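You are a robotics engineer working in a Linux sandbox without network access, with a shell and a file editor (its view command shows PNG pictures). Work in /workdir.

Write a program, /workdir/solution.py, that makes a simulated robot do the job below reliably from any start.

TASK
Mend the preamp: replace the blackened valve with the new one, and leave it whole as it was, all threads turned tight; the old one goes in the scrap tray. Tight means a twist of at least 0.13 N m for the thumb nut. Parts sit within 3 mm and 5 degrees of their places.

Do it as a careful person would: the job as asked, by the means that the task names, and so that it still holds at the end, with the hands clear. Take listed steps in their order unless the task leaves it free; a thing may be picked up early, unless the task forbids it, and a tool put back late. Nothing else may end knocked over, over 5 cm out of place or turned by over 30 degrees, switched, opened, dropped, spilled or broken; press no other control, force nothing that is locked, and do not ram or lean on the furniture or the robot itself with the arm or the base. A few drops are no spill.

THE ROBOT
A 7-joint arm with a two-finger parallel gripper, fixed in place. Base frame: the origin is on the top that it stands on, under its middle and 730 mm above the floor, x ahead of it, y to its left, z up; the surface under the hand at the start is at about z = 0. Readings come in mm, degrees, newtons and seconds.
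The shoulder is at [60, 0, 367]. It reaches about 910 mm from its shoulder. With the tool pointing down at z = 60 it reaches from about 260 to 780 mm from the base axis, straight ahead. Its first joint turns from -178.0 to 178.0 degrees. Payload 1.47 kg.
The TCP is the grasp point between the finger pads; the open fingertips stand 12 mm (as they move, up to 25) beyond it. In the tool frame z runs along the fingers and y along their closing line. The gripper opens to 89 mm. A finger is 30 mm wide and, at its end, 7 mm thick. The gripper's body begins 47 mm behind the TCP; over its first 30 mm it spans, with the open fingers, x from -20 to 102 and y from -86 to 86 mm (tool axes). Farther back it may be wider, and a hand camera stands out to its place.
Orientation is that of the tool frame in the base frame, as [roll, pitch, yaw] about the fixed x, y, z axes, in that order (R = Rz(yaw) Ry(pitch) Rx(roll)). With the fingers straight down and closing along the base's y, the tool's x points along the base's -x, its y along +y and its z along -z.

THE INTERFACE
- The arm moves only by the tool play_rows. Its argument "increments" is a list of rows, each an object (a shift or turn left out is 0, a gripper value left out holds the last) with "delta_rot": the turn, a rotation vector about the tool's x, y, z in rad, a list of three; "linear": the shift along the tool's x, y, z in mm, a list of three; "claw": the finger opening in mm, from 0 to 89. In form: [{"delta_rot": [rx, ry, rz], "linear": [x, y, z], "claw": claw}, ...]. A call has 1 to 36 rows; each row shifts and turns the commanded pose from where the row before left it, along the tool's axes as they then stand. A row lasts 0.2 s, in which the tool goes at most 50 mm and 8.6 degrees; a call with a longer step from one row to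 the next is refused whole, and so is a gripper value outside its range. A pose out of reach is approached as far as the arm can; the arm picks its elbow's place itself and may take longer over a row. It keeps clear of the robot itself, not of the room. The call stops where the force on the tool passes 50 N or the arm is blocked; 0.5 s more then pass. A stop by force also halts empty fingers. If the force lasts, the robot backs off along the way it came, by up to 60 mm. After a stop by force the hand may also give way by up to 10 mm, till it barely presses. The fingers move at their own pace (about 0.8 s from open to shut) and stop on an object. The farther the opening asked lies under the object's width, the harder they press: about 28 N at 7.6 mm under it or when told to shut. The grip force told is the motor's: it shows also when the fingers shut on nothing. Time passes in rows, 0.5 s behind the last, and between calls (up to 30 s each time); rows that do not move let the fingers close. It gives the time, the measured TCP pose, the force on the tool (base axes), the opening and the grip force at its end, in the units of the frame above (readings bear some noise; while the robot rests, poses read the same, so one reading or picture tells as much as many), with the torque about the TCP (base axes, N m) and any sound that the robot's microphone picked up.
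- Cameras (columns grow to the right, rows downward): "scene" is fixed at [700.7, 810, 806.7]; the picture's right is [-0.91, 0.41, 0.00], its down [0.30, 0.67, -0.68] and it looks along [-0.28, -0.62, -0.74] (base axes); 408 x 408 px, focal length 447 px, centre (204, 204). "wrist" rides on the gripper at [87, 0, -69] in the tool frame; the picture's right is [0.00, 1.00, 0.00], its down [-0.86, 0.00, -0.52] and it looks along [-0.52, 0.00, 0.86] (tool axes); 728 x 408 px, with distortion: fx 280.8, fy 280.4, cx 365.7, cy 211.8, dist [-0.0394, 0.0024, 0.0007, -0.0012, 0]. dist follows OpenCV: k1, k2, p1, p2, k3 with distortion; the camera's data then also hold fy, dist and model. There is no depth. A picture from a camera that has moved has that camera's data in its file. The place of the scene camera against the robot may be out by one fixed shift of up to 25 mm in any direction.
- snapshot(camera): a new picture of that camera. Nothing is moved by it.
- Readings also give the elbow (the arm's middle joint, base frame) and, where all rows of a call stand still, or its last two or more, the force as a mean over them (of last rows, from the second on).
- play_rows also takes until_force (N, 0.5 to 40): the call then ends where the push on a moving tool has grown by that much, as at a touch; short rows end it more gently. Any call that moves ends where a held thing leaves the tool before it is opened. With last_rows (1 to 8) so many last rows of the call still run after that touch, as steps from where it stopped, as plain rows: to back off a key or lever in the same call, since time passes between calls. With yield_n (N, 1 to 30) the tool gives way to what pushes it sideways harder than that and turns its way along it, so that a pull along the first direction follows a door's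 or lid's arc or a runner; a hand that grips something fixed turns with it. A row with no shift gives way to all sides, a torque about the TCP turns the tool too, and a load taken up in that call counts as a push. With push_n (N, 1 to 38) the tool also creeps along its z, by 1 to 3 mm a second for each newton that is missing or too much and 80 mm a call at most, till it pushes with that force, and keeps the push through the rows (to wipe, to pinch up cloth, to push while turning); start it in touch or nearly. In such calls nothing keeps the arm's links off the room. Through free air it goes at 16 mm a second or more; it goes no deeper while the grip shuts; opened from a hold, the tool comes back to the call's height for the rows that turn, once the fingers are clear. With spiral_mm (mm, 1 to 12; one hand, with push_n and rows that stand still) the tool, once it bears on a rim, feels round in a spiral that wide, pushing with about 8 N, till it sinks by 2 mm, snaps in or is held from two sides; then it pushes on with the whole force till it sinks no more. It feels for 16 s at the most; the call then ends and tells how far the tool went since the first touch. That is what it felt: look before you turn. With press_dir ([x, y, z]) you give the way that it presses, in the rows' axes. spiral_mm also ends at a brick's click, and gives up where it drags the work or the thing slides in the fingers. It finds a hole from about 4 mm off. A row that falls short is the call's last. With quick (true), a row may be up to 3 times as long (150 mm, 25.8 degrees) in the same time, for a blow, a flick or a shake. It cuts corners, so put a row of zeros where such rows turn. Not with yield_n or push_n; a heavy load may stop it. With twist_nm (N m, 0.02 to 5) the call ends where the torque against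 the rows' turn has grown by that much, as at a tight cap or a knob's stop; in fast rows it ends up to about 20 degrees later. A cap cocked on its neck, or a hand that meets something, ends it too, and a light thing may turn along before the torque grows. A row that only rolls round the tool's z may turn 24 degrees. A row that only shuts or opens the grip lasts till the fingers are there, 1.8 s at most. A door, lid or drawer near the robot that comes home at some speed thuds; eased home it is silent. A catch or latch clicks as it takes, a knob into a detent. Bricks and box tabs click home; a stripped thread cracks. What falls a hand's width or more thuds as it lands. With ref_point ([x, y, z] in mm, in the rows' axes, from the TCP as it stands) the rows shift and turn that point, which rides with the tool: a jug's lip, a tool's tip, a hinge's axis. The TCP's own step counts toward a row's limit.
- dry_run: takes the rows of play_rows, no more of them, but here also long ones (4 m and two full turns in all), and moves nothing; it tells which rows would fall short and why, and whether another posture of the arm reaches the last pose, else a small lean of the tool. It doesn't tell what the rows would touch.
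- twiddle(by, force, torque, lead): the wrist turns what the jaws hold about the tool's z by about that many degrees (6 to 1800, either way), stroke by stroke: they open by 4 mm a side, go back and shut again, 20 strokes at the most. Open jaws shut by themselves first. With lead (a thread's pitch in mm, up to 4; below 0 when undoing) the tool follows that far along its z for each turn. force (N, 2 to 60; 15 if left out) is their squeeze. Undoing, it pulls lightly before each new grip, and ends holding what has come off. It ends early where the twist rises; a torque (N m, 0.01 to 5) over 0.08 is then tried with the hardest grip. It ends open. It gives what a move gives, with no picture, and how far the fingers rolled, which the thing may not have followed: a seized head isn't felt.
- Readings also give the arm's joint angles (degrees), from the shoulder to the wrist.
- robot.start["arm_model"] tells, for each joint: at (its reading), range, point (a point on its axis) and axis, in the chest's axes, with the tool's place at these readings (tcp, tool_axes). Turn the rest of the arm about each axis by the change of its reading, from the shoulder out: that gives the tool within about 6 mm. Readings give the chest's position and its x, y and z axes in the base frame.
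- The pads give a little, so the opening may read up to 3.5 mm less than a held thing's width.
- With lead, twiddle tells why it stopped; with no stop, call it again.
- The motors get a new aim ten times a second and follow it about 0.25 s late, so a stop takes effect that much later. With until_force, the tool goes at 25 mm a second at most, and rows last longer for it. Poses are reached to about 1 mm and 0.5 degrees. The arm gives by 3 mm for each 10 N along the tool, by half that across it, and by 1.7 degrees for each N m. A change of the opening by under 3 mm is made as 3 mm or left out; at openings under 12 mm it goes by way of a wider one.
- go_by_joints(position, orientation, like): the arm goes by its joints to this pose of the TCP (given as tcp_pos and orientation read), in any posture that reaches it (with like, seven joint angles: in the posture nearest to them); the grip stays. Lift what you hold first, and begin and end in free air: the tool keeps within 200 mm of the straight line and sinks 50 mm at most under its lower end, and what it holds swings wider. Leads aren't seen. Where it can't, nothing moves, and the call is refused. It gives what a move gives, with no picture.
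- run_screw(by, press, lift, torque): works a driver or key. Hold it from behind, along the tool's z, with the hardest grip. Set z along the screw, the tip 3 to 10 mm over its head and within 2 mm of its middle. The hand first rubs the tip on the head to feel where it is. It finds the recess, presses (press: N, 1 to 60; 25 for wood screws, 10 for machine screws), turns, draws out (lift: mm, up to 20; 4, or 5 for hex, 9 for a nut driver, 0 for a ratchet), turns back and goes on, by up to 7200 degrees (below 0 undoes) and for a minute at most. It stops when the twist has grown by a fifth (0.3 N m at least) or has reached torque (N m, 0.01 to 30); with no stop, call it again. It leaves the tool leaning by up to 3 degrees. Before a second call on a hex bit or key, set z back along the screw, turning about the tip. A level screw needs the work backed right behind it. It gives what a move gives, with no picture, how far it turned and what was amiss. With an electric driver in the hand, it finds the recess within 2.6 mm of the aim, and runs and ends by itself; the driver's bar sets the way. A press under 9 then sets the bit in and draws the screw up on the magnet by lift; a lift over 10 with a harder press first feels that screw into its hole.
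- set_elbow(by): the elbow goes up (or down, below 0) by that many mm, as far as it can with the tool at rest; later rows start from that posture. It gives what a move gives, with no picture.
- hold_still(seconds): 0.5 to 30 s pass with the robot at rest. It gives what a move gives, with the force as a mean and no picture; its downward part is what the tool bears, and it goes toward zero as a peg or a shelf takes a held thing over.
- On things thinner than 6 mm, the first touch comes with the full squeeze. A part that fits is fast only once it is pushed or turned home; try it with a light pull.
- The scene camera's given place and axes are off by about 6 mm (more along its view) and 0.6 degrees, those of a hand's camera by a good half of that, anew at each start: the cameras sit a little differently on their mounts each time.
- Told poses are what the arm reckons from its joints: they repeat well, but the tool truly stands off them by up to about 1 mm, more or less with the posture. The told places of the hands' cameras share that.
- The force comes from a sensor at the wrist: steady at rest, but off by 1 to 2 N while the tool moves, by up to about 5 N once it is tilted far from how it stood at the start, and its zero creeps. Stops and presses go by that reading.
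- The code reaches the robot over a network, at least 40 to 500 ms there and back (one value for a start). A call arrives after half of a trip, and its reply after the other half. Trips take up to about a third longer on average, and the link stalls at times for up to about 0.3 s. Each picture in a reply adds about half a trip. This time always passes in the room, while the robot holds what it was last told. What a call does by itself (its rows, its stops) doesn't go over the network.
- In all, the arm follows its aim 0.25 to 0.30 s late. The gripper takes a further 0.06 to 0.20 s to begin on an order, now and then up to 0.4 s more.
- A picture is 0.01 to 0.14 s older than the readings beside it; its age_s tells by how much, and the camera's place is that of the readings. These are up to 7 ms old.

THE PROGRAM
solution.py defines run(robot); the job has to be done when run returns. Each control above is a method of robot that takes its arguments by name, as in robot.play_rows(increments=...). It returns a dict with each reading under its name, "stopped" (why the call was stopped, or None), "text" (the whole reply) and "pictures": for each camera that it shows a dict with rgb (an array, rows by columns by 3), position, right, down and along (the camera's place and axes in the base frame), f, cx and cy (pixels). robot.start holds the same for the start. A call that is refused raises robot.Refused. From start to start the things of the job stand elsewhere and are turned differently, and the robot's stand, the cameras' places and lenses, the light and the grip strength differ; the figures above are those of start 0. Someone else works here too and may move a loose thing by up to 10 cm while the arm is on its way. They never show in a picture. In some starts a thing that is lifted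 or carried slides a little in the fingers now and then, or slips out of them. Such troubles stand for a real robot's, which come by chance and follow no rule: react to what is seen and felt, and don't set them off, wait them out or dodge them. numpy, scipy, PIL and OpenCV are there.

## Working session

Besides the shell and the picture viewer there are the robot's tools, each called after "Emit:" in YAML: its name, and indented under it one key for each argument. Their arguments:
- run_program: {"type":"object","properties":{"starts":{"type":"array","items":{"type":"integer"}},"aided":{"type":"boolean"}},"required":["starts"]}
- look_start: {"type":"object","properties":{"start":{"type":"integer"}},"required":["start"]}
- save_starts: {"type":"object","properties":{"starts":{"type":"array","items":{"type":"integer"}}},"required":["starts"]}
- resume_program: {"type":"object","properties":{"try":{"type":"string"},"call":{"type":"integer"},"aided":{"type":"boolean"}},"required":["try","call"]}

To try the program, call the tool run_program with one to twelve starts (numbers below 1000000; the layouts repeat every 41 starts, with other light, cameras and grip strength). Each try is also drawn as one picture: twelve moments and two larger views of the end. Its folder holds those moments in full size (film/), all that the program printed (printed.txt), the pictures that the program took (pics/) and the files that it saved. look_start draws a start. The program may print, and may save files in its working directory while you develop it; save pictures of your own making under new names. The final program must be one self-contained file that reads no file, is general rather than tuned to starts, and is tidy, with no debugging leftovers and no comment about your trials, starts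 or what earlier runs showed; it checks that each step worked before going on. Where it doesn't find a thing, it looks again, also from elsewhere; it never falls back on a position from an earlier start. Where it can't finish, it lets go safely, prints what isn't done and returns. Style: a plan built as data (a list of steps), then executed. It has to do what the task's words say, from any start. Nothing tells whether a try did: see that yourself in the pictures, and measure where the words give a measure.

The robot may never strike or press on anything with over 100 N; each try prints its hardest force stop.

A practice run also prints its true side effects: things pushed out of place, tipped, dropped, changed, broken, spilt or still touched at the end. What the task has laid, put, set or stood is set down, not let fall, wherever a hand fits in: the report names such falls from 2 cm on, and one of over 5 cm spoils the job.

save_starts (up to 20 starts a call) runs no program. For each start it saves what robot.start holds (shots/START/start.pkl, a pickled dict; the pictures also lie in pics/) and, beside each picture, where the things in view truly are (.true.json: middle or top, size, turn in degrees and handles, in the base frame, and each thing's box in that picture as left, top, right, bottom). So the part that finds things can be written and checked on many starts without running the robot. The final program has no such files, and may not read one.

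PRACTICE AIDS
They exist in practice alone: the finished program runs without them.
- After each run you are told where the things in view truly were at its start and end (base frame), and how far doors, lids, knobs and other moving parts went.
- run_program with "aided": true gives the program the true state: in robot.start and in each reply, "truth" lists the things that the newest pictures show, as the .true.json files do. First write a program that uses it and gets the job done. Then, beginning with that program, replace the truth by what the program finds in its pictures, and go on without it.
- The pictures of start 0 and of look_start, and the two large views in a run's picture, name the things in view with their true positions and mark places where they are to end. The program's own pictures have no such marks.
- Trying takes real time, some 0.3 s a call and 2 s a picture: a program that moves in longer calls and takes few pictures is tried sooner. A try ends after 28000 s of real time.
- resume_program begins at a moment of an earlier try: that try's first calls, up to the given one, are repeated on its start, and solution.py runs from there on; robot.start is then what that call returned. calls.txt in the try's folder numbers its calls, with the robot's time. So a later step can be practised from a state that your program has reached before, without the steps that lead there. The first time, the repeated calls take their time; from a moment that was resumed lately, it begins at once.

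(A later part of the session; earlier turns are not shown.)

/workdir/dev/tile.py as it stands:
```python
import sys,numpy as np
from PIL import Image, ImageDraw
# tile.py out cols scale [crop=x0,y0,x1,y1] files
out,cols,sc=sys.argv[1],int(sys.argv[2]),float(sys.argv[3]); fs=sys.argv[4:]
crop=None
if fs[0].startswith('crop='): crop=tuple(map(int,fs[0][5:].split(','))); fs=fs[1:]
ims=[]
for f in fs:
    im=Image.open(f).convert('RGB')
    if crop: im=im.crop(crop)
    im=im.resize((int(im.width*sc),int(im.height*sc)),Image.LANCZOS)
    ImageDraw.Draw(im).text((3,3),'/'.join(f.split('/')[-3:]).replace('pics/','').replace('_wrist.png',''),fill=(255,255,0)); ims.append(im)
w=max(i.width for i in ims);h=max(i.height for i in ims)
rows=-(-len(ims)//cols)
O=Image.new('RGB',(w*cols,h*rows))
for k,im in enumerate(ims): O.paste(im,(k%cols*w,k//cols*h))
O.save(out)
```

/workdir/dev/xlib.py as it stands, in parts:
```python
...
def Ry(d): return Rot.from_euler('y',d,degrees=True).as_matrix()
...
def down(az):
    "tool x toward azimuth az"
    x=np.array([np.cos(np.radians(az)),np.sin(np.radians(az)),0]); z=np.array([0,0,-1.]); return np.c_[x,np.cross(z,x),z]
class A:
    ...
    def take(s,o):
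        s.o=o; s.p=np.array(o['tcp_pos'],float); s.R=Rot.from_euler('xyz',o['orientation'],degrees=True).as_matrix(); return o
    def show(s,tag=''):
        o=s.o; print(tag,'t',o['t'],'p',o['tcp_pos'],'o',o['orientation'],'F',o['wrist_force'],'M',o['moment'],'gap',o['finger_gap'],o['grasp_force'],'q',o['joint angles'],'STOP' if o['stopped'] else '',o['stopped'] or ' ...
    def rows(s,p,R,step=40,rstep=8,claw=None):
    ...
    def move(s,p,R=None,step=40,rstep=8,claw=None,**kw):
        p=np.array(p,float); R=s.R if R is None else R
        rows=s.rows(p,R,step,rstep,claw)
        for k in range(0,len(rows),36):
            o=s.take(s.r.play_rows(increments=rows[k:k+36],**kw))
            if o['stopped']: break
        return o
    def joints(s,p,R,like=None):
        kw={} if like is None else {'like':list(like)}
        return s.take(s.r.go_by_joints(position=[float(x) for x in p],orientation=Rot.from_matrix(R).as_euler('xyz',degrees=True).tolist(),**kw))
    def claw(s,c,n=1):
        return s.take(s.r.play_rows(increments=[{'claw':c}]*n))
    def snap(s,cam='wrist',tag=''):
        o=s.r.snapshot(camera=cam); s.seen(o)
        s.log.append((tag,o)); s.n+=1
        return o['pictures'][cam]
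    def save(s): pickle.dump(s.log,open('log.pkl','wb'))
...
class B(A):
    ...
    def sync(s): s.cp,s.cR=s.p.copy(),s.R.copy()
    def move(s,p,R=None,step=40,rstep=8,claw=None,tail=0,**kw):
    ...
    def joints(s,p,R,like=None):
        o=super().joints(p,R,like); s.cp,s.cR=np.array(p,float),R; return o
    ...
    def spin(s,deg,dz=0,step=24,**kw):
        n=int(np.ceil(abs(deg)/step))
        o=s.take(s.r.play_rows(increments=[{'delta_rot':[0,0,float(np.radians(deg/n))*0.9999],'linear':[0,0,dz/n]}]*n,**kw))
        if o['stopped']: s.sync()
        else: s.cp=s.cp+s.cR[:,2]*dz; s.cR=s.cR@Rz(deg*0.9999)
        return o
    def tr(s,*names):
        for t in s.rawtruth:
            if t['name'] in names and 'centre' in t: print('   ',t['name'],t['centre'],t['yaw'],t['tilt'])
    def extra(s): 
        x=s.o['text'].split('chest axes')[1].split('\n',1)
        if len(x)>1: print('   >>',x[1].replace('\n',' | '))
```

View /workdir/dev/t.png

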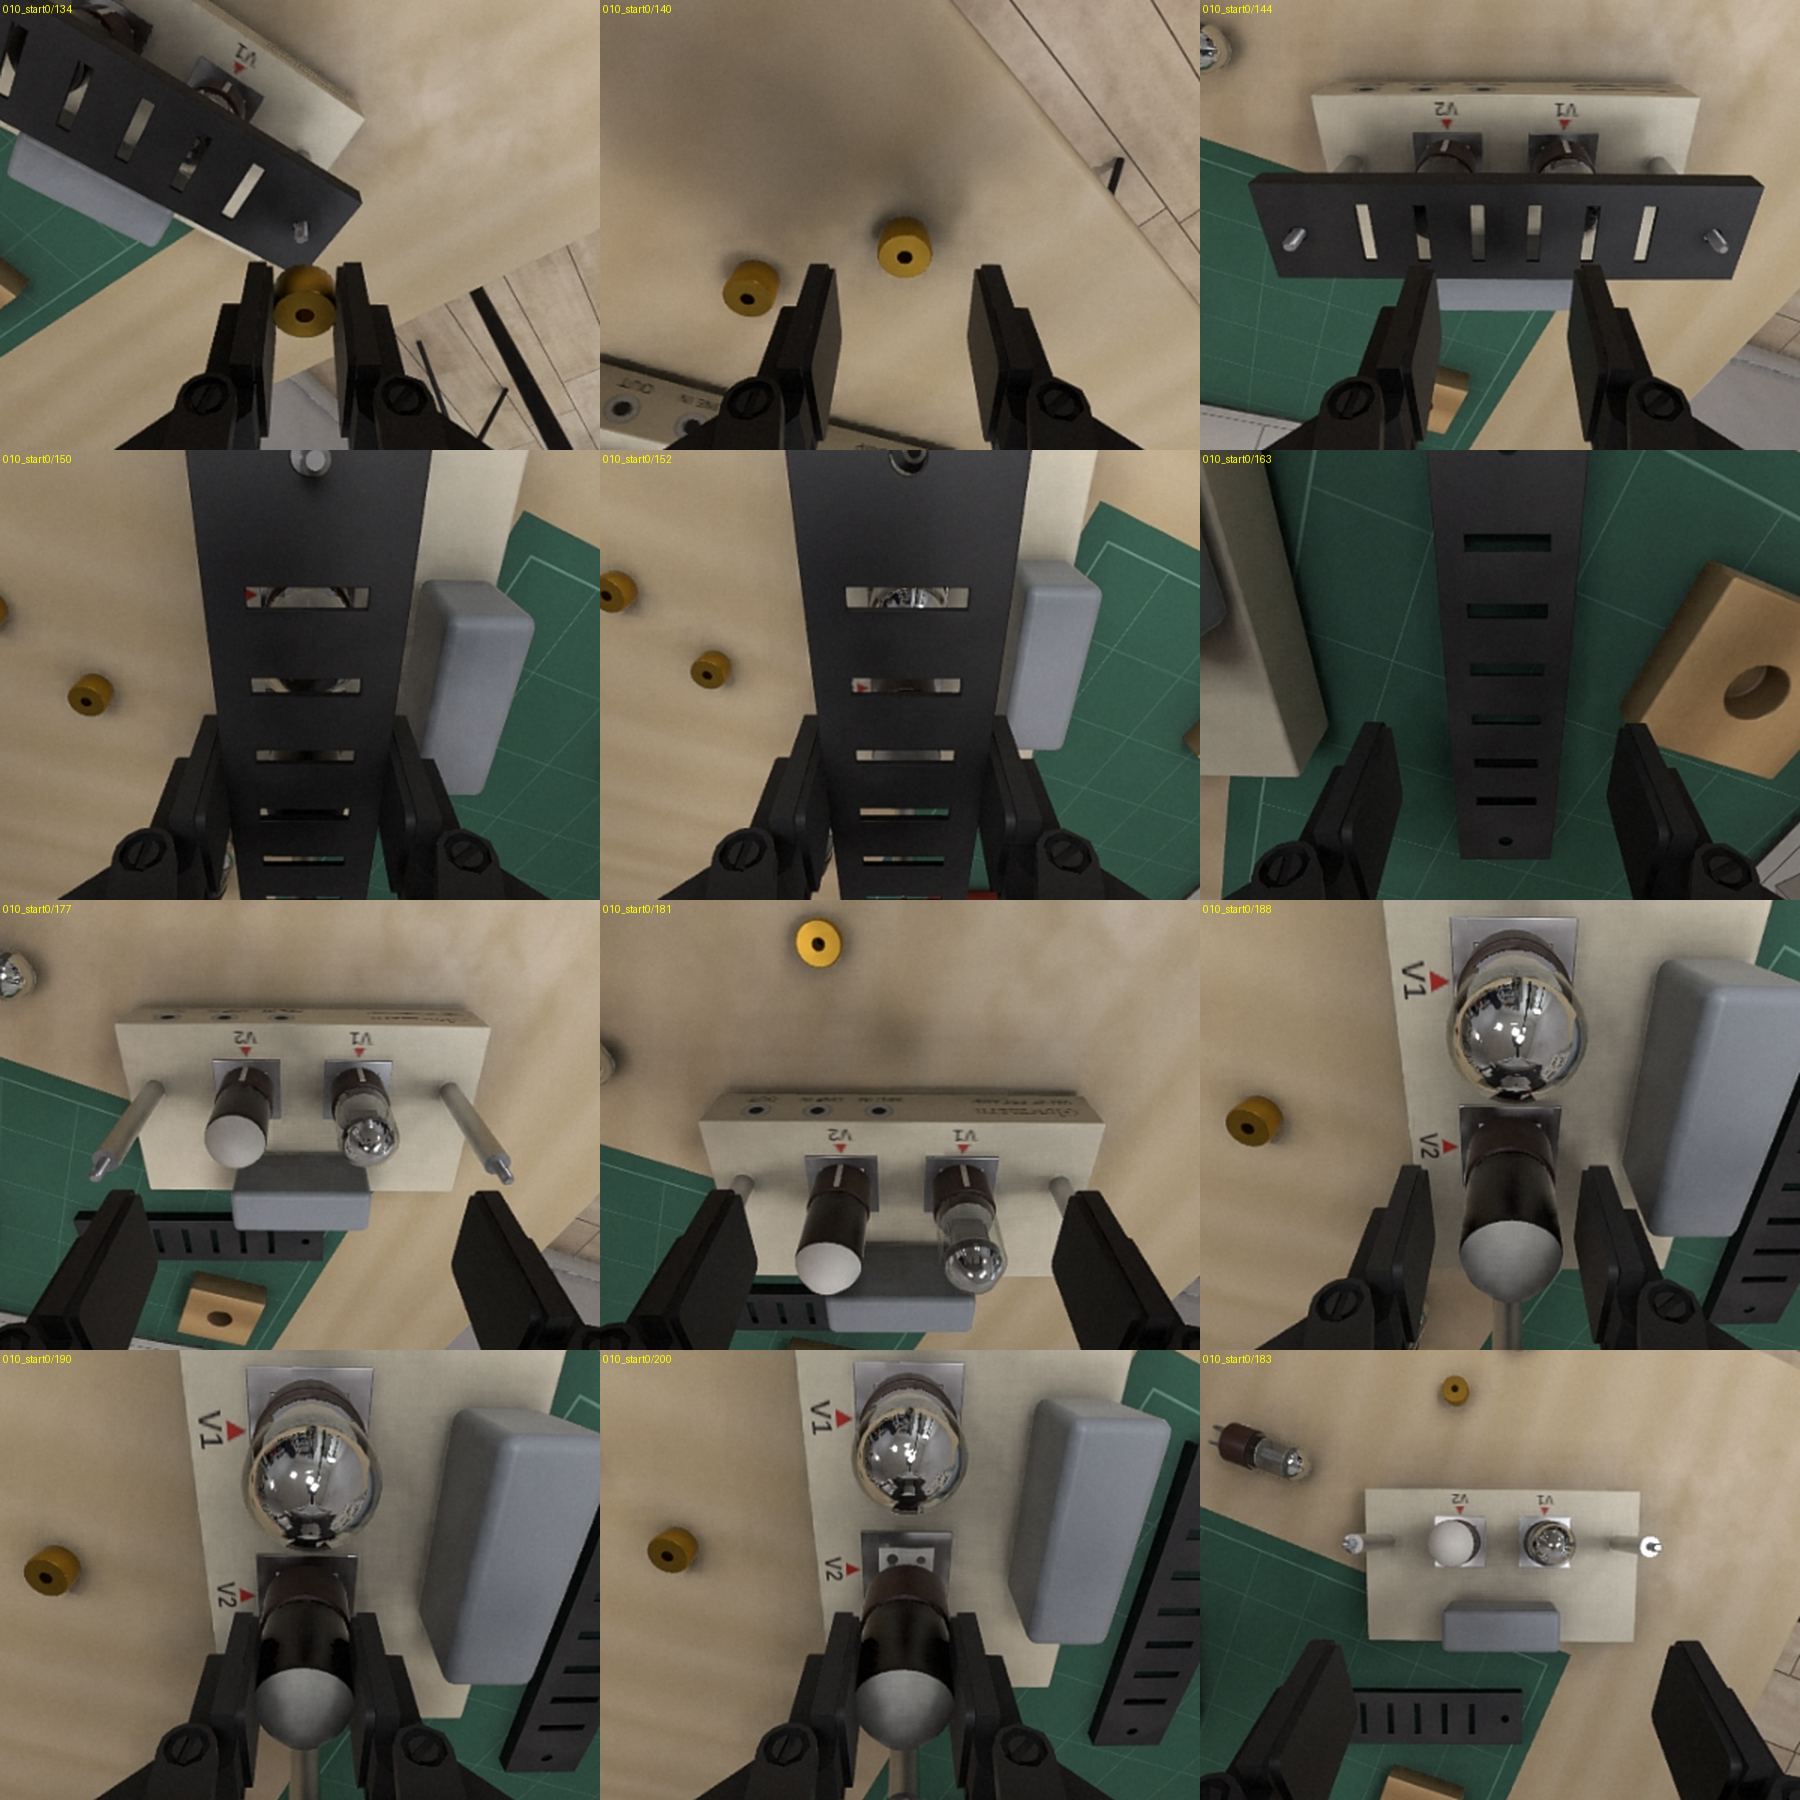

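```bash
cd /workdir; tail -1 runs/010_start0/calls.txt; cat dev/xlib.py > solution.py; cat >> solution.py <<'E'
def run(robot):
    a=B(robot)
    V=np.array([525.6,351.5,0]); R=down(67)
    a.move(V+[0,0,130],R); a.snap(tag='held'); a.move(V+[0,0,170]); a.snap(tag='held')
    a.move(V+[0,0,120])
    for d,yaw in (([0,0,0],0),([1,0,0],0),([2,0,0],0),([3,0,0],0),([0,0,0],6),([0,0,0],12),([0,0,0],90)):
        a.move(V+d+[0,0,110],down(67+yaw))
        a.move(V+d+[0,0,85],step=2,until_force=4); a.show(f'touch{d}{yaw}')
        if yaw==0 and d[0]==0:
            for k in range(7):
                a.move(a.cp+[0,0,-2.5]); a.show('push'); a.extra()
                if a.o['wrist_force'][2]>22: break
            a.snap(tag='in'); a.tr('blackened valve')
            a.move(V+[0,0,115],step=2)
        else:
            a.move(a.cp+[0,0,-4]); a.show('   push')
            a.move(V+d+[0,0,115],step=3)
    a.move(V+[0,0,190],R)
    S=np.array([400,320,0])
    a.move(S+[0,0,190]); a.move(S+[0,0,85]); a.snap(tag='held')
    a.move(S+[0,0,50],step=2,until_force=3); a.show('stand'); a.snap(tag='stand')
    a.claw(45); a.snap(tag='stand'); a.move(S+[0,0,130]); a.snap(tag='stand'); a.tr('blackened valve')
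    a.move(V+[0,0,160]); a.snap(tag='socket')
    a.move(V+[0,0,160],down(157));a.snap(tag='socket')
    a.move(V+[0,0,90]-down(157)[:,0]*-10,down(157)@Ry(20));a.snap(tag='socket'); a.tr('blackened valve')
    a.move(V+[0,0,190],R)
    a.save()
E
```

```text
174 405.8 s snapshot
```

Emit:
resume_program:
  try: "runs/010_start0"
  call: 174
  aided: true

```text
start 0: the program ran to its end; ended at 487 s after 57 calls; force stops 0; side effects: none; picture: runs/011_start0/film.png
truly, at the start (base frame, mm): valve preamp middle [554.0, 371.0, 58.0], turned -114.0 degrees; valve guard middle [538.0, 379.0, 100.0], turned -114.0 degrees; valve middle [550.0, 406.0, 61.0], turned -114.0 degrees; valve middle [405.0, 238.0, 15.0], turned 122.0 degrees; thumb nut middle [570.0, 454.0, 112.0], turned -114.0 degrees; thumb nut middle [505.0, 304.0, 112.0], turned -114.0 degrees; blackened valve middle [526.0, 351.0, 61.0], turned -114.0 degrees; scrap tray top [498.0, 67.0, 4.0], turned 67.0 degrees
truly, at the end (base frame, mm): valve preamp middle [554.0, 372.0, 58.0], turned -113.0 degrees; valve guard middle [638.0, 250.0, 5.0], turned -113.0 degrees; valve middle [549.0, 406.0, 61.0], turned -113.0 degrees; valve middle [405.0, 238.0, 15.0], turned 122.0 degrees; thumb nut middle [399.0, 451.0, 7.0], turned 109.0 degrees; thumb nut middle [419.0, 391.0, 7.0], turned -90.0 degrees; blackened valve middle [399.0, 319.0, 37.0], turned -114.0 degrees; valve block middle [720.0, 223.0, 10.0], turned -133.0 degrees; scrap tray middle [498.0, 67.0, 13.0], turned 67.0 degrees; preamp leaflet middle [726.0, -43.0, 133.0], turned -129.0 degrees
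 F [-2.3, -0.6, 3.1] M [0.15, 0.1, -0.02] gap 27.6 27.5 q [25.5, 40.9, 13.2, 99.3, -13.4, 41.6, -21.3]  
touch[3, 0, 0]0 t 439.7 p [530.1, 351.8, 102.5] o [-179.8, -0.2, 67.1] F [0.2, -0.6, 0.6] M [0.11, -0.01, -0.01] gap 27.6 27.8 q [24.8, 40.9, 13.6, 99.0, -13.0, 41.5, -22.1] STOP stopped in row 7: the force on the tool changed by as much as was asked; the commanded pose now lies on the row's line, as far along as the tool got
   push t 440.7 p [530.7, 351.7, 102.3] o [-179.9, -0.4, 67.0] F [-0.3, -1.4, 5.8] M [0.11, 0.07, 0.0] gap 27.6 28.3 q [24.7, 40.9, 13.6, 99.1, -13.0, 41.2, -22.1]  
touch[0, 0, 0]6 t 445.8 p [525.6, 351.1, 100.9] o [179.9, -0.1, 72.7] F [-0.3, -1.0, -0.3] M [0.13, -0.03, 0.0] gap 27.6 27.7 q [24.2, 40.6, 14.5, 100.1, -14.5, 41.0, -26.5] STOP stopped in row 7: the force on the tool changed by as much as was asked; the commanded pose now lies on the row's line, as far along as the tool got
   push t 446.7 p [526.1, 351.3, 100.7] o [-180.0, 0.0, 72.6] F [-1.3, -2.3, 6.5] M [0.0, 0.09, -0.09] gap 27.6 28.1 q [24.2, 40.8, 14.5, 99.8, -14.4, 41.2, -26.4]  
touch[0, 0, 0]12 t 451.9 p [525.9, 351.7, 102.0] o [180.0, -0.1, 78.9] F [-0.1, -0.6, 0.4] M [0.08, -0.05, 0.0] gap 27.6 27.7 q [23.1, 40.8, 15.8, 99.8, -15.6, 41.5, -32.0] STOP stopped in row 7: the force on the tool changed by as much as was asked; the commanded pose now lies on the row's line, as far along as the tool got
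   push t 452.9 p [526.3, 353.1, 102.0] o [179.8, -0.1, 79.0] F [-0.7, -1.4, 6.1] M [0.03, -0.02, -0.01] gap 27.6 28.2 q [23.3, 40.9, 15.7, 99.7, -15.7, 41.3, -31.8]  
touch[0, 0, 0]90 t 459.9 p [525.2, 352.2, 102.1] o [-179.8, -0.1, 157.0] F [0.0, -0.4, 0.6] M [0.06, 0.01, 0.01] gap 27.6 28.0 q [10.9, 44.8, 30.5, 98.5, -30.2, 45.3, -101.1] STOP stopped in row 7: the force on the tool changed by as much as was asked; the commanded pose now lies on the row's line, as far along as the tool got
   push t 460.9 p [525.6, 352.3, 102.1] o [-179.9, -0.1, 157.0] F [-0.8, -1.1, 6.7] M [0.02, 0.13, 0.0] gap 27.6 27.7 q [10.8, 44.8, 30.6, 98.5, -30.2, 45.3, -101.1]  
stand t 473.1 p [399.9, 319.3, 66.2] o [179.8, 0.2, 67.1] F [0.2, -0.7, 0.2] M [0.11, 0.01, 0.01] gap 27.6 27.7 q [26.8, 29.9, 14.9, 127.9, -18.7, 24.3, -10.3] STOP stopped in row 11: the force on the tool changed by as much as was asked; the commanded pose now lies on the row's line, as far along as the tool got
    blackened valve [399.0, 319.0, 37.0] -114.0 0
    blackened valve [399.0, 319.0, 37.0] -114.0 0
```

```bash
cd /workdir; sed 's/ q \[.*//' runs/011*/printed.txt | head -32; ls runs/011*/pics | grep png | tr '\n' ' '; python3 dev/tile.py dev/t.png 4 1.6 crop=225,80,505,380 runs/011*/pics/*_wrist.png
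```

```text
touch[0, 0, 0]0 t 412.1 p [526.1, 351.4, 100.2] o [-179.9, -0.1, 67.0] F [0.2, -0.9, 0.6] M [0.04, -0.05, -0.01] gap 27.6 28.3
push t 413.1 p [526.0, 351.5, 99.8] o [180.0, -0.1, 67.0] F [0.4, -1.9, 3.0] M [-0.02, -0.05, -0.01] gap 27.6 28.0
push t 414.1 p [526.2, 351.4, 98.5] o [180.0, 0.0, 67.0] F [-0.8, -3.0, 6.3] M [-0.07, 0.02, -0.01] gap 27.6 27.8
push t 415.1 p [526.4, 351.9, 96.1] o [180.0, -0.1, 67.0] F [-0.7, -2.5, 6.8] M [-0.08, 0.03, -0.02] gap 27.6 28.1
push t 416.1 p [526.4, 352.0, 95.6] o [180.0, -0.1, 67.0] F [-1.2, -2.5, 9.5] M [-0.09, 0.06, -0.02] gap 27.6 28.1
push t 417.0 p [527.0, 353.2, 95.2] o [180.0, -0.3, 67.0] F [-1.8, -2.5, 12.0] M [-0.02, 0.07, -0.03] gap 27.6 28.1
push t 418.0 p [527.3, 353.6, 95.1] o [-179.9, -0.3, 67.0] F [-3.6, -4.1, 16.2] M [-0.03, 0.14, -0.03] gap 27.6 27.7
push t 419.0 p [527.4, 353.9, 94.9] o [-179.9, -0.4, 67.0] F [-4.5, -4.3, 19.4] M [-0.03, 0.19, -0.04] gap 27.6 27.7
    blackened valve [526.0, 354.0, 66.0] -113.0 4
touch[1, 0, 0]0 t 427.1 p [526.3, 351.6, 100.1] o [-179.8, -0.2, 67.0] F [-0.7, -0.7, 0.7] M [0.06, -0.04, -0.01] gap 27.6 27.9
   push t 428.0 p [526.7, 351.9, 98.8] o [-179.7, 0.0, 67.0] F [-2.2, -2.1, 5.3] M [-0.02, 0.11, -0.01] gap 27.6 28.0
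touch[2, 0, 0]0 t 433.6 p [526.7, 351.6, 101.9] o [179.7, 0.4, 67.1] F [-0.3, -0.5, -0.3] M [0.09, -0.05, -0.01] gap 27.6 27.7
   push t 434.6 p [526.5, 352.7, 100.4] o [179.9, 0.3, 67.1] F [-2.3, -0.6, 3.1] M [0.15, 0.1, -0.02] gap 27.6 27.5
touch[3, 0, 0]0 t 439.7 p [530.1, 351.8, 102.5] o [-179.8, -0.2, 67.1] F [0.2, -0.6, 0.6] M [0.11, -0.01, -0.01] gap 27.6 27.8
   push t 440.7 p [530.7, 351.7, 102.3] o [-179.9, -0.4, 67.0] F [-0.3, -1.4, 5.8] M [0.11, 0.07, 0.0] gap 27.6 28.3
touch[0, 0, 0]6 t 445.8 p [525.6, 351.1, 100.9] o [179.9, -0.1, 72.7] F [-0.3, -1.0, -0.3] M [0.13, -0.03, 0.0] gap 27.6 27.7
   push t 446.7 p [526.1, 351.3, 100.7] o [-180.0, 0.0, 72.6] F [-1.3, -2.3, 6.5] M [0.0, 0.09, -0.09] gap 27.6 28.1
touch[0, 0, 0]12 t 451.9 p [525.9, 351.7, 102.0] o [180.0, -0.1, 78.9] F [-0.1, -0.6, 0.4] M [0.08, -0.05, 0.0] gap 27.6 27.7
   push t 452.9 p [526.3, 353.1, 102.0] o [179.8, -0.1, 79.0] F [-0.7, -1.4, 6.1] M [0.03, -0.02, -0.01] gap 27.6 28.2
touch[0, 0, 0]90 t 459.9 p [525.2, 352.2, 102.1] o [-179.8, -0.1, 157.0] F [0.0, -0.4, 0.6] M [0.06, 0.01, 0.01] gap 27.6 28.0
   push t 460.9 p [525.6, 352.3, 102.1] o [-179.9, -0.1, 157.0] F [-0.8, -1.1, 6.7] M [0.02, 0.13, 0.0] gap 27.6 27.7
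stand t 473.1 p [399.9, 319.3, 66.2] o [179.8, 0.2, 67.1] F [0.2, -0.7, 0.2] M [0.11, 0.01, 0.01] gap 27.6 27.7
    blackened valve [399.0, 319.0, 37.0] -114.0 0
    blackened valve [399.0, 319.0, 37.0] -114.0 0
201_wrist.png 203_wrist.png 205_wrist.png 217_wrist.png 248_wrist.png 250_wrist.png 252_wrist.png 254_wrist.png 256_wrist.png 259_wrist.png 261_wrist.png 
```

View /workdir/dev/t.png

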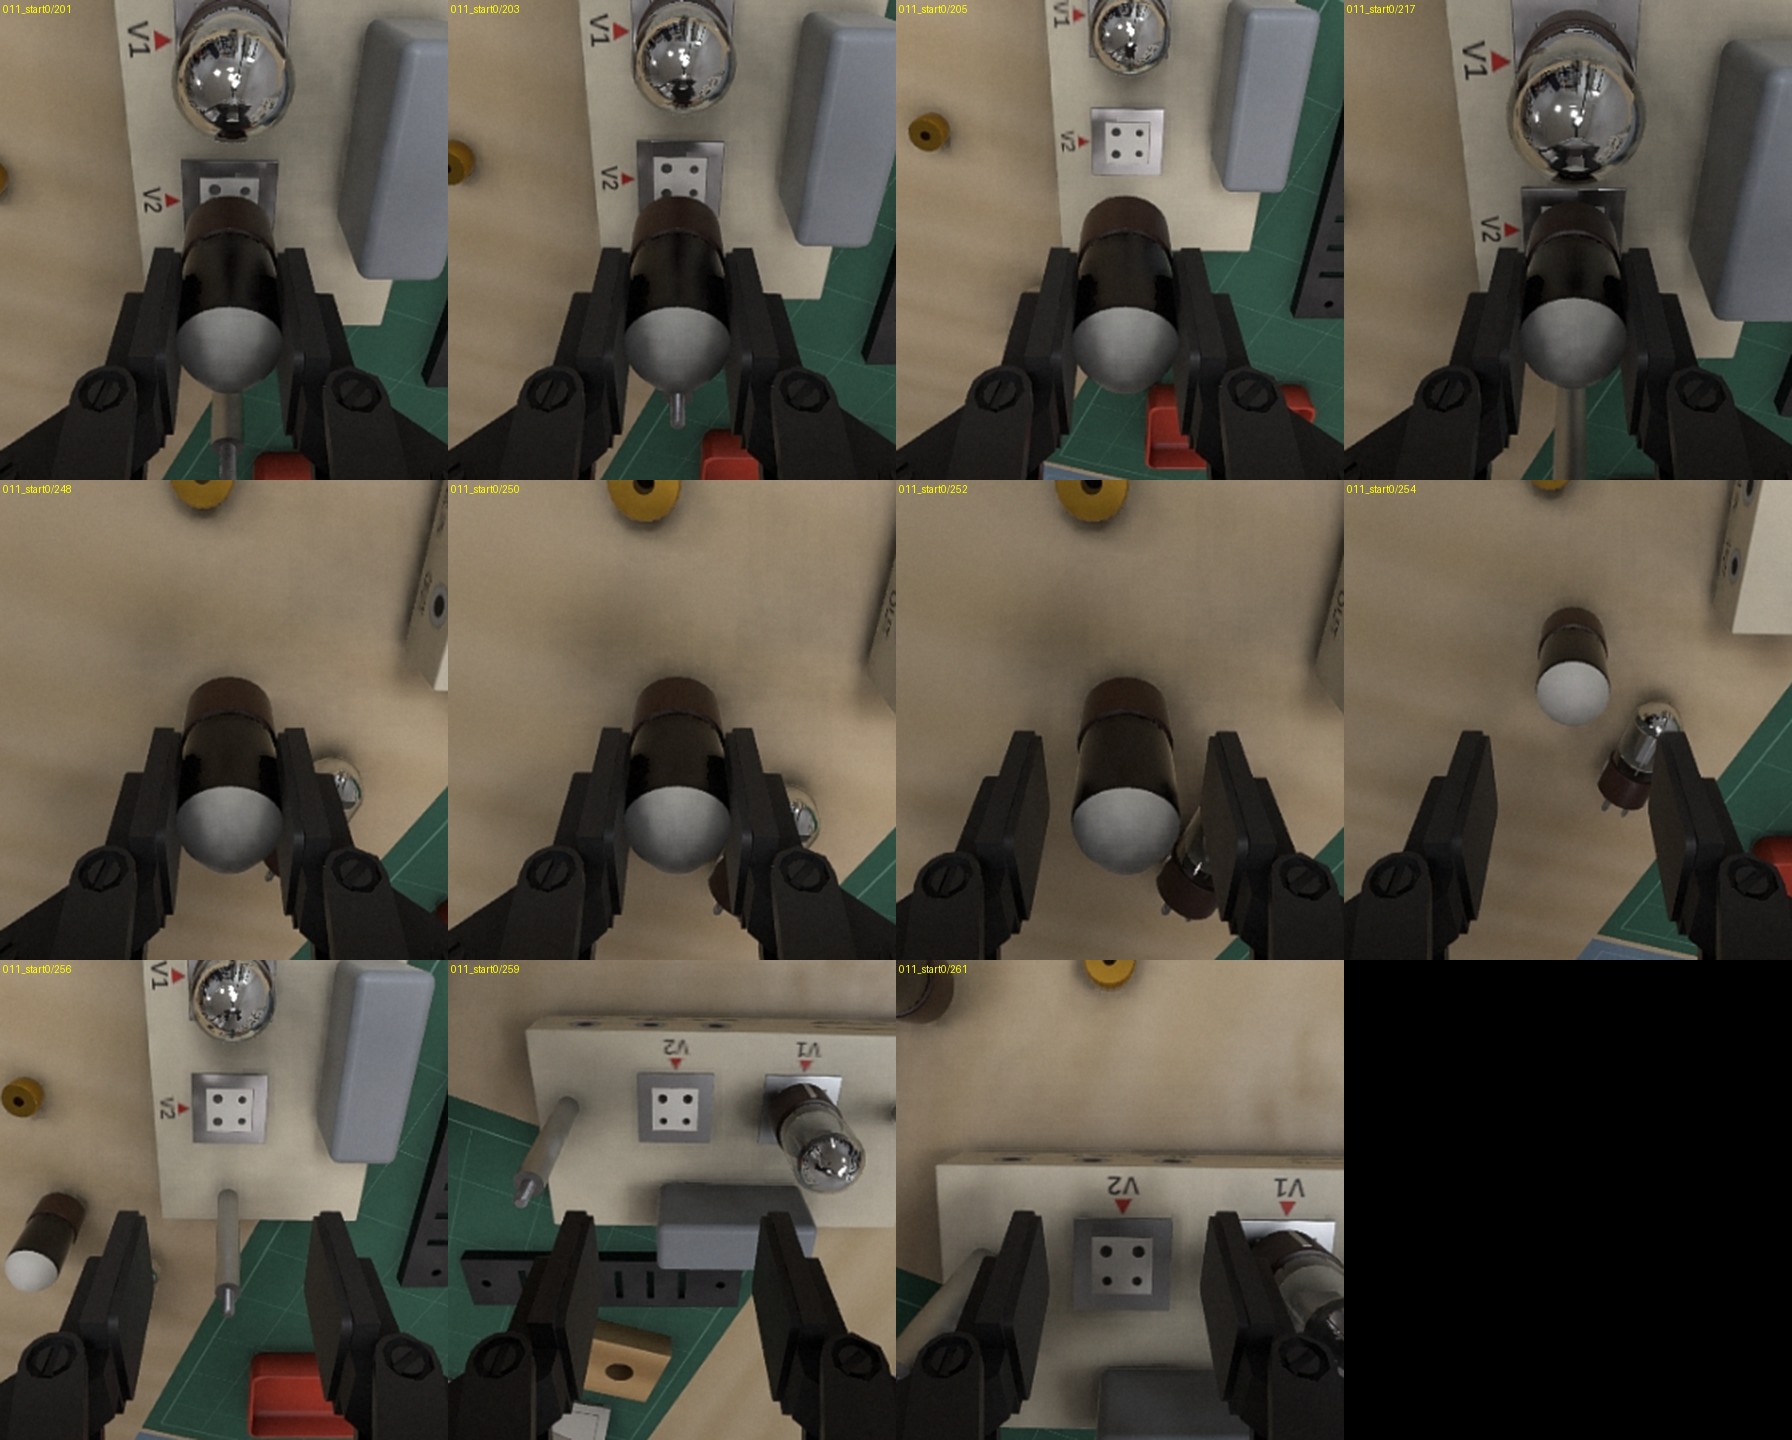

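```bash
cd /workdir; cat dev/xlib.py > solution.py; cat >> solution.py <<'E'
def run(robot):
    a=B(robot)
    def sh(t):
        o=a.o; print(t,o['t'],o['tcp_pos'],o['orientation'],'F',o['wrist_force'],'M',o['moment'],o['stopped'] or ''); a.extra()
    V=np.array([525.6,351.5,0]); R=down(67)
    a.move(V+[0,0,110],R)
    a.move(V+[0,0,85],step=2,until_force=4); sh('touch')
    for k in range(10):
        e=V-a.p; e[2]=0
        F=np.array(a.o['wrist_force']); 
        d=0.35*np.array([F[0],F[1]+0.6,0])+[0,0,-2.5]
        a.move(a.cp+d); sh('push')
        if a.o['wrist_force'][2]>22: break
    a.snap(tag='in'); a.tr('blackened valve')
    a.move(V+[0,0,118],step=2); sh('out')
    a.move(V+[0,0,110],R)
    a.move(V+[0,0,85],step=2,until_force=4); sh('touch')
    o=a.take(robot.play_rows(increments=[{}]*15,push_n=18)); a.sync(); sh('pushn')
    a.snap(tag='in'); a.tr('blackened valve')
    a.move(V+[0,0,125],step=2); sh('out')
    a.joints(V+[0,0,110],R)
    a.move(V+[0,0,85],step=2,until_force=4); sh('touch')
    o=a.take(robot.play_rows(increments=[{}]*15,push_n=18,yield_n=1)); a.sync(); sh('pushn+yield')
    a.snap(tag='in'); a.tr('blackened valve')
    a.move(V+[0,0,125],step=2); sh('out')
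    a.joints(V+[2,-2,110],R)
    a.move(V+[2,-2,85],step=2,until_force=4); sh('touch')
    o=a.take(robot.play_rows(increments=[{}]*10,push_n=18,spiral_mm=4)); a.sync(); sh('spiral')
    a.snap(tag='in'); a.tr('blackened valve','valve preamp')
E
```

```text
(no output)
```

Emit:
resume_program:
  try: "runs/010_start0"
  call: 174
  aided: true

```text
start 0: the program ran to its end; ended at 460 s after 28 calls; force stops 0; side effects: burnt valve is still touched; picture: runs/012_start0/film.png
truly, at the start (base frame, mm): valve preamp middle [554.0, 371.0, 58.0], turned -114.0 degrees; valve guard middle [538.0, 379.0, 100.0], turned -114.0 degrees; valve middle [550.0, 406.0, 61.0], turned -114.0 degrees; valve middle [405.0, 238.0, 15.0], turned 122.0 degrees; thumb nut middle [570.0, 454.0, 112.0], turned -114.0 degrees; thumb nut middle [505.0, 304.0, 112.0], turned -114.0 degrees; blackened valve middle [526.0, 351.0, 61.0], turned -114.0 degrees; scrap tray top [498.0, 67.0, 4.0], turned 67.0 degrees
truly, at the end (base frame, mm): valve preamp middle [551.0, 370.0, 58.0], turned -113.0 degrees; valve guard middle [638.0, 250.0, 5.0], turned -113.0 degrees; valve middle [546.0, 405.0, 61.0], turned -113.0 degrees; valve middle [405.0, 238.0, 15.0], turned 122.0 degrees; thumb nut middle [399.0, 451.0, 7.0], turned 109.0 degrees; thumb nut middle [419.0, 391.0, 7.0], turned -90.0 degrees; blackened valve middle [523.0, 352.0, 65.0], turned -113.0 degrees; scrap tray top [498.0, 67.0, 4.0], turned 67.0 degrees; valve block middle [720.0, 223.0, 10.0], turned -133.0 degrees; scrap tray middle [498.0, 67.0, 13.0], turned 67.0 degrees; preamp leaflet middle [726.0, -43.0, 133.0], turned -129.0 degrees
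ap
push 416.4 [526.1, 351.9, 90.4] [180.0, -0.7, 66.9] F [-2.5, -3.1, 18.5] M [0.08, 0.1, 0.0] 
push 417.4 [526.0, 351.7, 90.4] [-180.0, -0.9, 67.0] F [-3.2, -2.4, 22.5] M [0.1, 0.14, -0.03] 
    blackened valve [525.0, 352.0, 61.0] -113.0 1
out 423.6 [525.2, 350.3, 116.3] [-179.8, -0.1, 66.9] F [-0.2, -0.5, -0.6] M [0.08, -0.03, -0.01] 
   >> heard: pop
touch 426.6 [526.1, 351.7, 102.7] [-179.8, -0.1, 66.9] F [0.0, -0.5, 0.1] M [0.06, 0.0, 0.0] stopped in row 6: the force on the tool changed by as much as was asked; the commanded pose now lies on the row's line, as far along as the tool got
   >> stopped in row 6: the force on the tool changed by as much as was asked; the commanded pose now lies on the row's line, as far along as the tool got
pushn 430.4 [529.4, 355.3, 102.1] [179.9, -0.9, 67.0] F [-0.8, -0.1, 17.5] M [0.08, 0.07, -0.02] 
    blackened valve [529.0, 356.0, 73.0] -113.0 0
out 433.9 [521.0, 347.4, 111.7] [-179.6, -0.4, 67.0] F [0.1, -0.3, -0.5] M [0.06, 0.01, 0.0] 
touch 437.0 [525.7, 351.4, 100.7] [179.9, 0.1, 67.0] F [0.5, -0.7, -0.3] M [0.09, 0.04, 0.0] stopped in row 7: the force on the tool changed by as much as was asked; the commanded pose now lies on the row's line, as far along as the tool got
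   >> stopped in row 7: the force on the tool changed by as much as was asked; the commanded pose now lies on the row's line, as far along as the tool got
pushn+yield 440.8 [526.5, 352.7, 90.4] [179.9, -0.4, 67.0] F [-1.3, -2.7, 18.6] M [0.11, 0.08, 0.01] 
   >> heard: snap
    blackened valve [525.0, 353.0, 62.0] -113.0 3
out 445.5 [521.7, 347.6, 111.9] [-179.7, 0.4, 67.0] F [-0.1, -0.4, -0.4] M [0.07, -0.03, 0.0] 
   >> heard: pop
touch 448.6 [527.5, 349.5, 102.6] [179.8, -0.1, 67.0] F [0.3, -0.8, 0.2] M [0.09, 0.03, -0.01] stopped in row 7: the force on the tool changed by as much as was asked; the commanded pose now lies on the row's line, as far along as the tool got
   >> stopped in row 7: the force on the tool changed by as much as was asked; the commanded pose now lies on the row's line, as far along as the tool got
spiral 459.6 [524.0, 351.8, 94.3] [179.7, 0.9, 67.1] F [0.6, -0.1, 1.8] M [0.16, -0.05, -0.01] stopped in row 10: it sank and bears again, or is held from two sides; the commanded pose is now the measured one
   >> stopped in row 10: it sank and bears again, or is held from two sides; the commanded pose is now the measured one
    valve preamp [551.0, 370.0, 58.0] -113.0 0
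    blackened valve [523.0, 352.0, 65.0] -113.0 2
```

```bash
cd /workdir; head -18 runs/012*/printed.txt | cut -c1-120
```

```text
touch 407.7 [526.0, 351.5, 100.5] [179.8, 0.1, 67.0] F [0.1, -1.2, 0.7] M [0.12, 0.01, -0.01] stopped in row 8: the forc
   >> stopped in row 8: the force on the tool changed by as much as was asked; the commanded pose now lies on the row's 
push 408.7 [525.9, 351.6, 100.0] [179.7, 0.1, 66.9] F [0.4, -1.8, 2.8] M [0.04, 0.02, 0.0] 
push 409.6 [526.1, 351.7, 98.8] [179.8, 0.0, 67.0] F [-0.7, -1.4, 5.1] M [0.08, 0.06, -0.02] 
push 410.6 [525.9, 351.5, 96.2] [179.7, 0.0, 66.9] F [-0.3, -1.5, 6.1] M [0.03, -0.01, -0.03] 
push 411.5 [526.2, 352.0, 95.6] [179.9, 0.1, 67.0] F [-2.2, -2.0, 9.4] M [-0.05, 0.14, -0.03] 
push 412.5 [526.4, 351.9, 95.1] [-179.9, -0.2, 66.9] F [-1.8, -2.3, 12.0] M [0.01, 0.12, -0.02] 
push 413.5 [526.2, 351.7, 94.9] [179.9, -0.4, 66.9] F [-1.0, -2.2, 13.2] M [-0.01, 0.05, -0.01] 
push 414.5 [526.3, 352.2, 94.1] [179.9, -0.6, 67.0] F [-1.4, -1.8, 16.7] M [0.01, 0.07, -0.02] 
push 415.4 [525.9, 351.8, 90.5] [179.9, -0.9, 66.9] F [-0.1, -0.7, 13.5] M [0.16, -0.01, -0.01] 
   >> heard: snap
push 416.4 [526.1, 351.9, 90.4] [180.0, -0.7, 66.9] F [-2.5, -3.1, 18.5] M [0.08, 0.1, 0.0] 
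push 417.4 [526.0, 351.7, 90.4] [-180.0, -0.9, 67.0] F [-3.2, -2.4, 22.5] M [0.1, 0.14, -0.03] 
    blackened valve [525.0, 352.0, 61.0] -113.0 1
out 423.6 [525.2, 350.3, 116.3] [-179.8, -0.1, 66.9] F [-0.2, -0.5, -0.6] M [0.08, -0.03, -0.01] 
   >> heard: pop
touch 426.6 [526.1, 351.7, 102.7] [-179.8, -0.1, 66.9] F [0.0, -0.5, 0.1] M [0.06, 0.0, 0.0] stopped in row 6: the force
   >> stopped in row 6: the force on the tool changed by as much as was asked; the commanded pose now lies on the row's 
```

```bash
cd /workdir; cat >> dev/xlib.py <<'E'
    def sh(a,t):
        o=a.o; x=o['text'].split('chest axes')[1].split('\n')[1:]
        print(t,o['t'],o['tcp_pos'],o['orientation'],'F',o['wrist_force'],'M',o['moment'],o['finger_gap'],round(o['joint angles'][6]),' | '.join(l[:90] for l in x if not l.startswith('mean')))
E
cat dev/xlib.py > solution.py; cat >> solution.py <<'E'
def run(robot):
    a=B(robot)
    N=np.array([570.3,453.8,0]); R=down(-170)
    a.joints(N+[0,0,160],R)
    for d in ([0,0,0],[1,0,0],[2,0,0],[3,0,0],[-1,0,0],[-2,0,0],[-3,0,0],[0,1,0],[0,2,0],[0,-1,0],[0,-2,0],[0,0,0]):
        a.move(N+d+[0,0,151]); a.move(N+d+[0,0,130],step=2,until_force=3); print(d,a.p-N)
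    a.snap(); a.tr('thumb nut')
    for k in range(10):
        if k==0: a.move(a.cp+[0,0,-2])
        a.spin(300,0.83,twist_nm=0.08); a.sh('turn')
        if a.o['stopped']: break
        a.claw(30); a.spin(-300); a.claw(10)
        if k<2: a.snap(); a.tr('thumb nut')
    a.snap(); a.tr('thumb nut','valve preamp')
    a.spin(-0.01)
    for k in range(5):
        a.spin(6,step=3); a.sh('more')
    a.snap(); a.tr('thumb nut','valve preamp')
    a.claw(30)
E
```

```text
(no output)
```

Emit:
resume_program:
  try: "runs/009_start0"
  call: 112
  aided: true

```text
start 0: the program ran to its end; ended at 390 s after 42 calls; force stops 0; side effects: none; picture: runs/013_start0/film.png
truly, at the start (base frame, mm): valve preamp middle [554.0, 371.0, 58.0], turned -114.0 degrees; valve guard middle [538.0, 379.0, 100.0], turned -114.0 degrees; valve middle [550.0, 406.0, 61.0], turned -114.0 degrees; valve middle [405.0, 238.0, 15.0], turned 122.0 degrees; thumb nut middle [570.0, 454.0, 112.0], turned -114.0 degrees; thumb nut middle [505.0, 304.0, 112.0], turned -114.0 degrees; blackened valve middle [526.0, 351.0, 61.0], turned -114.0 degrees; scrap tray top [498.0, 67.0, 4.0], turned 67.0 degrees
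truly, at the end (base frame, mm): valve preamp middle [551.0, 372.0, 58.0], turned -112.0 degrees; valve guard middle [534.0, 378.0, 100.0], turned -112.0 degrees; valve middle [545.0, 406.0, 61.0], turned -112.0 degrees; valve middle [405.0, 238.0, 15.0], turned 122.0 degrees; thumb nut middle [561.0, 446.0, 117.0], turned 32.0 degrees; thumb nut middle [419.0, 391.0, 7.0], turned -90.0 degrees; blackened valve middle [523.0, 351.0, 61.0], turned -112.0 degrees; scrap tray top [498.0, 67.0, 4.0], turned 67.0 degrees; valve block middle [716.0, 225.0, 10.0], turned -135.0 degrees; scrap tray middle [498.0, 67.0, 13.0], turned 67.0 degrees
[0, 0, 0] [  0.2  -0.6 140.4]
[1, 0, 0] [  0.9   0.7 145.3]
[2, 0, 0] [  2.1   0.3 145.2]
[3, 0, 0] [  2.9   0.2 145.1]
[-1, 0, 0] [ -1.1  -0.3 140.4]
[-2, 0, 0] [ -2.    0.2 145.5]
[-3, 0, 0] [-2.600e+00 -1.000e-01  1.453e+02]
[0, 1, 0] [-1.000e-01  9.000e-01  1.452e+02]
[0, 2, 0] [  0.3   1.9 145.1]
[0, -1, 0] [  0.   -0.7 145.3]
[0, -2, 0] [ -0.6  -2.4 145.1]
[0, 0, 0] [  0.5   0.2 145. ]
    thumb nut [570.0, 455.0, 122.0] 119.0 0
    thumb nut [419.0, 391.0, 7.0] -90.0 0
turn 371.7 [572.2, 453.5, 145.4] [-179.7, -0.1, -110.1] F [-0.4, -1.7, 6.3] M [0.01, 0.04, 0.02] 19.2 143 
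    thumb nut [574.0, 456.0, 117.0] 175.0 41
    thumb nut [419.0, 391.0, 7.0] -90.0 0
turn 381.1 [571.7, 448.7, 143.9] [179.8, 0.8, 55.1] F [-0.3, -1.1, 0.7] M [0.13, 0.04, 0.0] 19.5 -10 stopped in row 7: the torque grew by the amount asked; the commanded pose is now the measu
    valve preamp [551.0, 372.0, 58.0] -112.0 0
    thumb nut [568.0, 445.0, 118.0] 49.0 40
    thumb nut [419.0, 391.0, 7.0] -90.0 0
more 383.6 [572.8, 447.9, 144.0] [179.8, 0.9, 49.4] F [-0.9, -2.1, 1.0] M [0.04, 0.12, 0.02] 19.5 -5 
more 384.7 [572.4, 447.2, 144.3] [179.9, 0.9, 43.0] F [-3.0, -3.6, 3.4] M [0.03, 0.13, 0.03] 19.5 1 
more 385.9 [571.9, 446.8, 144.6] [179.8, 0.9, 37.3] F [-2.9, -4.5, 3.6] M [-0.01, 0.07, 0.04] 19.5 6 
more 387.0 [571.5, 447.2, 145.1] [179.6, 1.1, 31.3] F [-4.1, -5.7, 4.5] M [-0.03, 0.15, 0.04] 19.5 12 
more 388.1 [571.5, 447.2, 145.5] [179.5, 1.0, 25.2] F [-5.5, -6.5, 5.5] M [-0.08, 0.18, 0.07] 19.5 18 
    valve preamp [551.0, 372.0, 58.0] -112.0 0
    thumb nut [565.0, 446.0, 120.0] 20.0 35
    thumb nut [419.0, 391.0, 7.0] -90.0 0
```

```bash
cd /workdir; head -20 runs/013*/printed.txt | cut -c1-150
```

```text
[0, 0, 0] [  0.2  -0.6 140.4]
[1, 0, 0] [  0.9   0.7 145.3]
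[2, 0, 0] [  2.1   0.3 145.2]
[3, 0, 0] [  2.9   0.2 145.1]
[-1, 0, 0] [ -1.1  -0.3 140.4]
[-2, 0, 0] [ -2.    0.2 145.5]
[-3, 0, 0] [-2.600e+00 -1.000e-01  1.453e+02]
[0, 1, 0] [-1.000e-01  9.000e-01  1.452e+02]
[0, 2, 0] [  0.3   1.9 145.1]
[0, -1, 0] [  0.   -0.7 145.3]
[0, -2, 0] [ -0.6  -2.4 145.1]
[0, 0, 0] [  0.5   0.2 145. ]
    thumb nut [570.0, 455.0, 122.0] 119.0 0
    thumb nut [419.0, 391.0, 7.0] -90.0 0
turn 371.7 [572.2, 453.5, 145.4] [-179.7, -0.1, -110.1] F [-0.4, -1.7, 6.3] M [0.01, 0.04, 0.02] 19.2 143 
    thumb nut [574.0, 456.0, 117.0] 175.0 41
    thumb nut [419.0, 391.0, 7.0] -90.0 0
turn 381.1 [571.7, 448.7, 143.9] [179.8, 0.8, 55.1] F [-0.3, -1.1, 0.7] M [0.13, 0.04, 0.0] 19.5 -10 stopped in row 7: the torque grew by the amount a
    valve preamp [551.0, 372.0, 58.0] -112.0 0
    thumb nut [568.0, 445.0, 118.0] 49.0 40
```

```bash
cd /workdir; cat dev/xlib.py > solution.py; cat >> solution.py <<'E'
def run(robot):
    a=B(robot)
    N=np.array([569.8,453.3,0]); R=down(-170)
    a.joints(N+[0,0,160],R)
    for d in ([1.2,0,0],[0,1.2,0],[-1.5,-1,0],[1,-1.5,0],[-1.5,1.5,0]):
        a.move(N+d+[0,0,151]); a.move(N+d+[0,0,130],step=2,until_force=3); z0=a.p[2]; print(d,np.round(a.p-N,1))
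        if z0<142: continue
        c=np.r_[(N+d)[:2],z0-3.0]
        a.move(c)
        for r in (0.8,1.4,2.0,2.6,3.2):
            n=int(8+r*5); rows=[]; p=a.cp
            for i in range(n+1):
                q=c+r*np.array([np.cos(2*np.pi*i/n),np.sin(2*np.pi*i/n),0]); rows.append({'linear':(a.cR.T@(q-p)).tolist()}); p=q
            a.take(robot.play_rows(increments=rows)); a.cp=p
            print('   r',r,np.round(a.p-N,1),a.o['wrist_force'])
            if a.p[2]<z0-1.5: break
        a.move(np.r_[a.p[:2],151])
    a.snap(); a.tr('thumb nut','valve preamp')
    for d in ([1.2,0,0],[0,1.2,0],[-1.5,-1,0],[1,-1.5,0]):
        a.joints(N+d+[0,0,151],R); a.move(N+d+[0,0,130],step=2,until_force=3); z0=a.p[2]; print(d,np.round(a.p-N,1))
        if z0<142: continue
        a.take(robot.play_rows(increments=[{}]*5,push_n=4,spiral_mm=3)); a.sync(); a.sh('spiral')
        a.move(a.cp+[0,0,12])
    a.snap(); a.tr('thumb nut','valve preamp')
E
```

```text
(no output)
```

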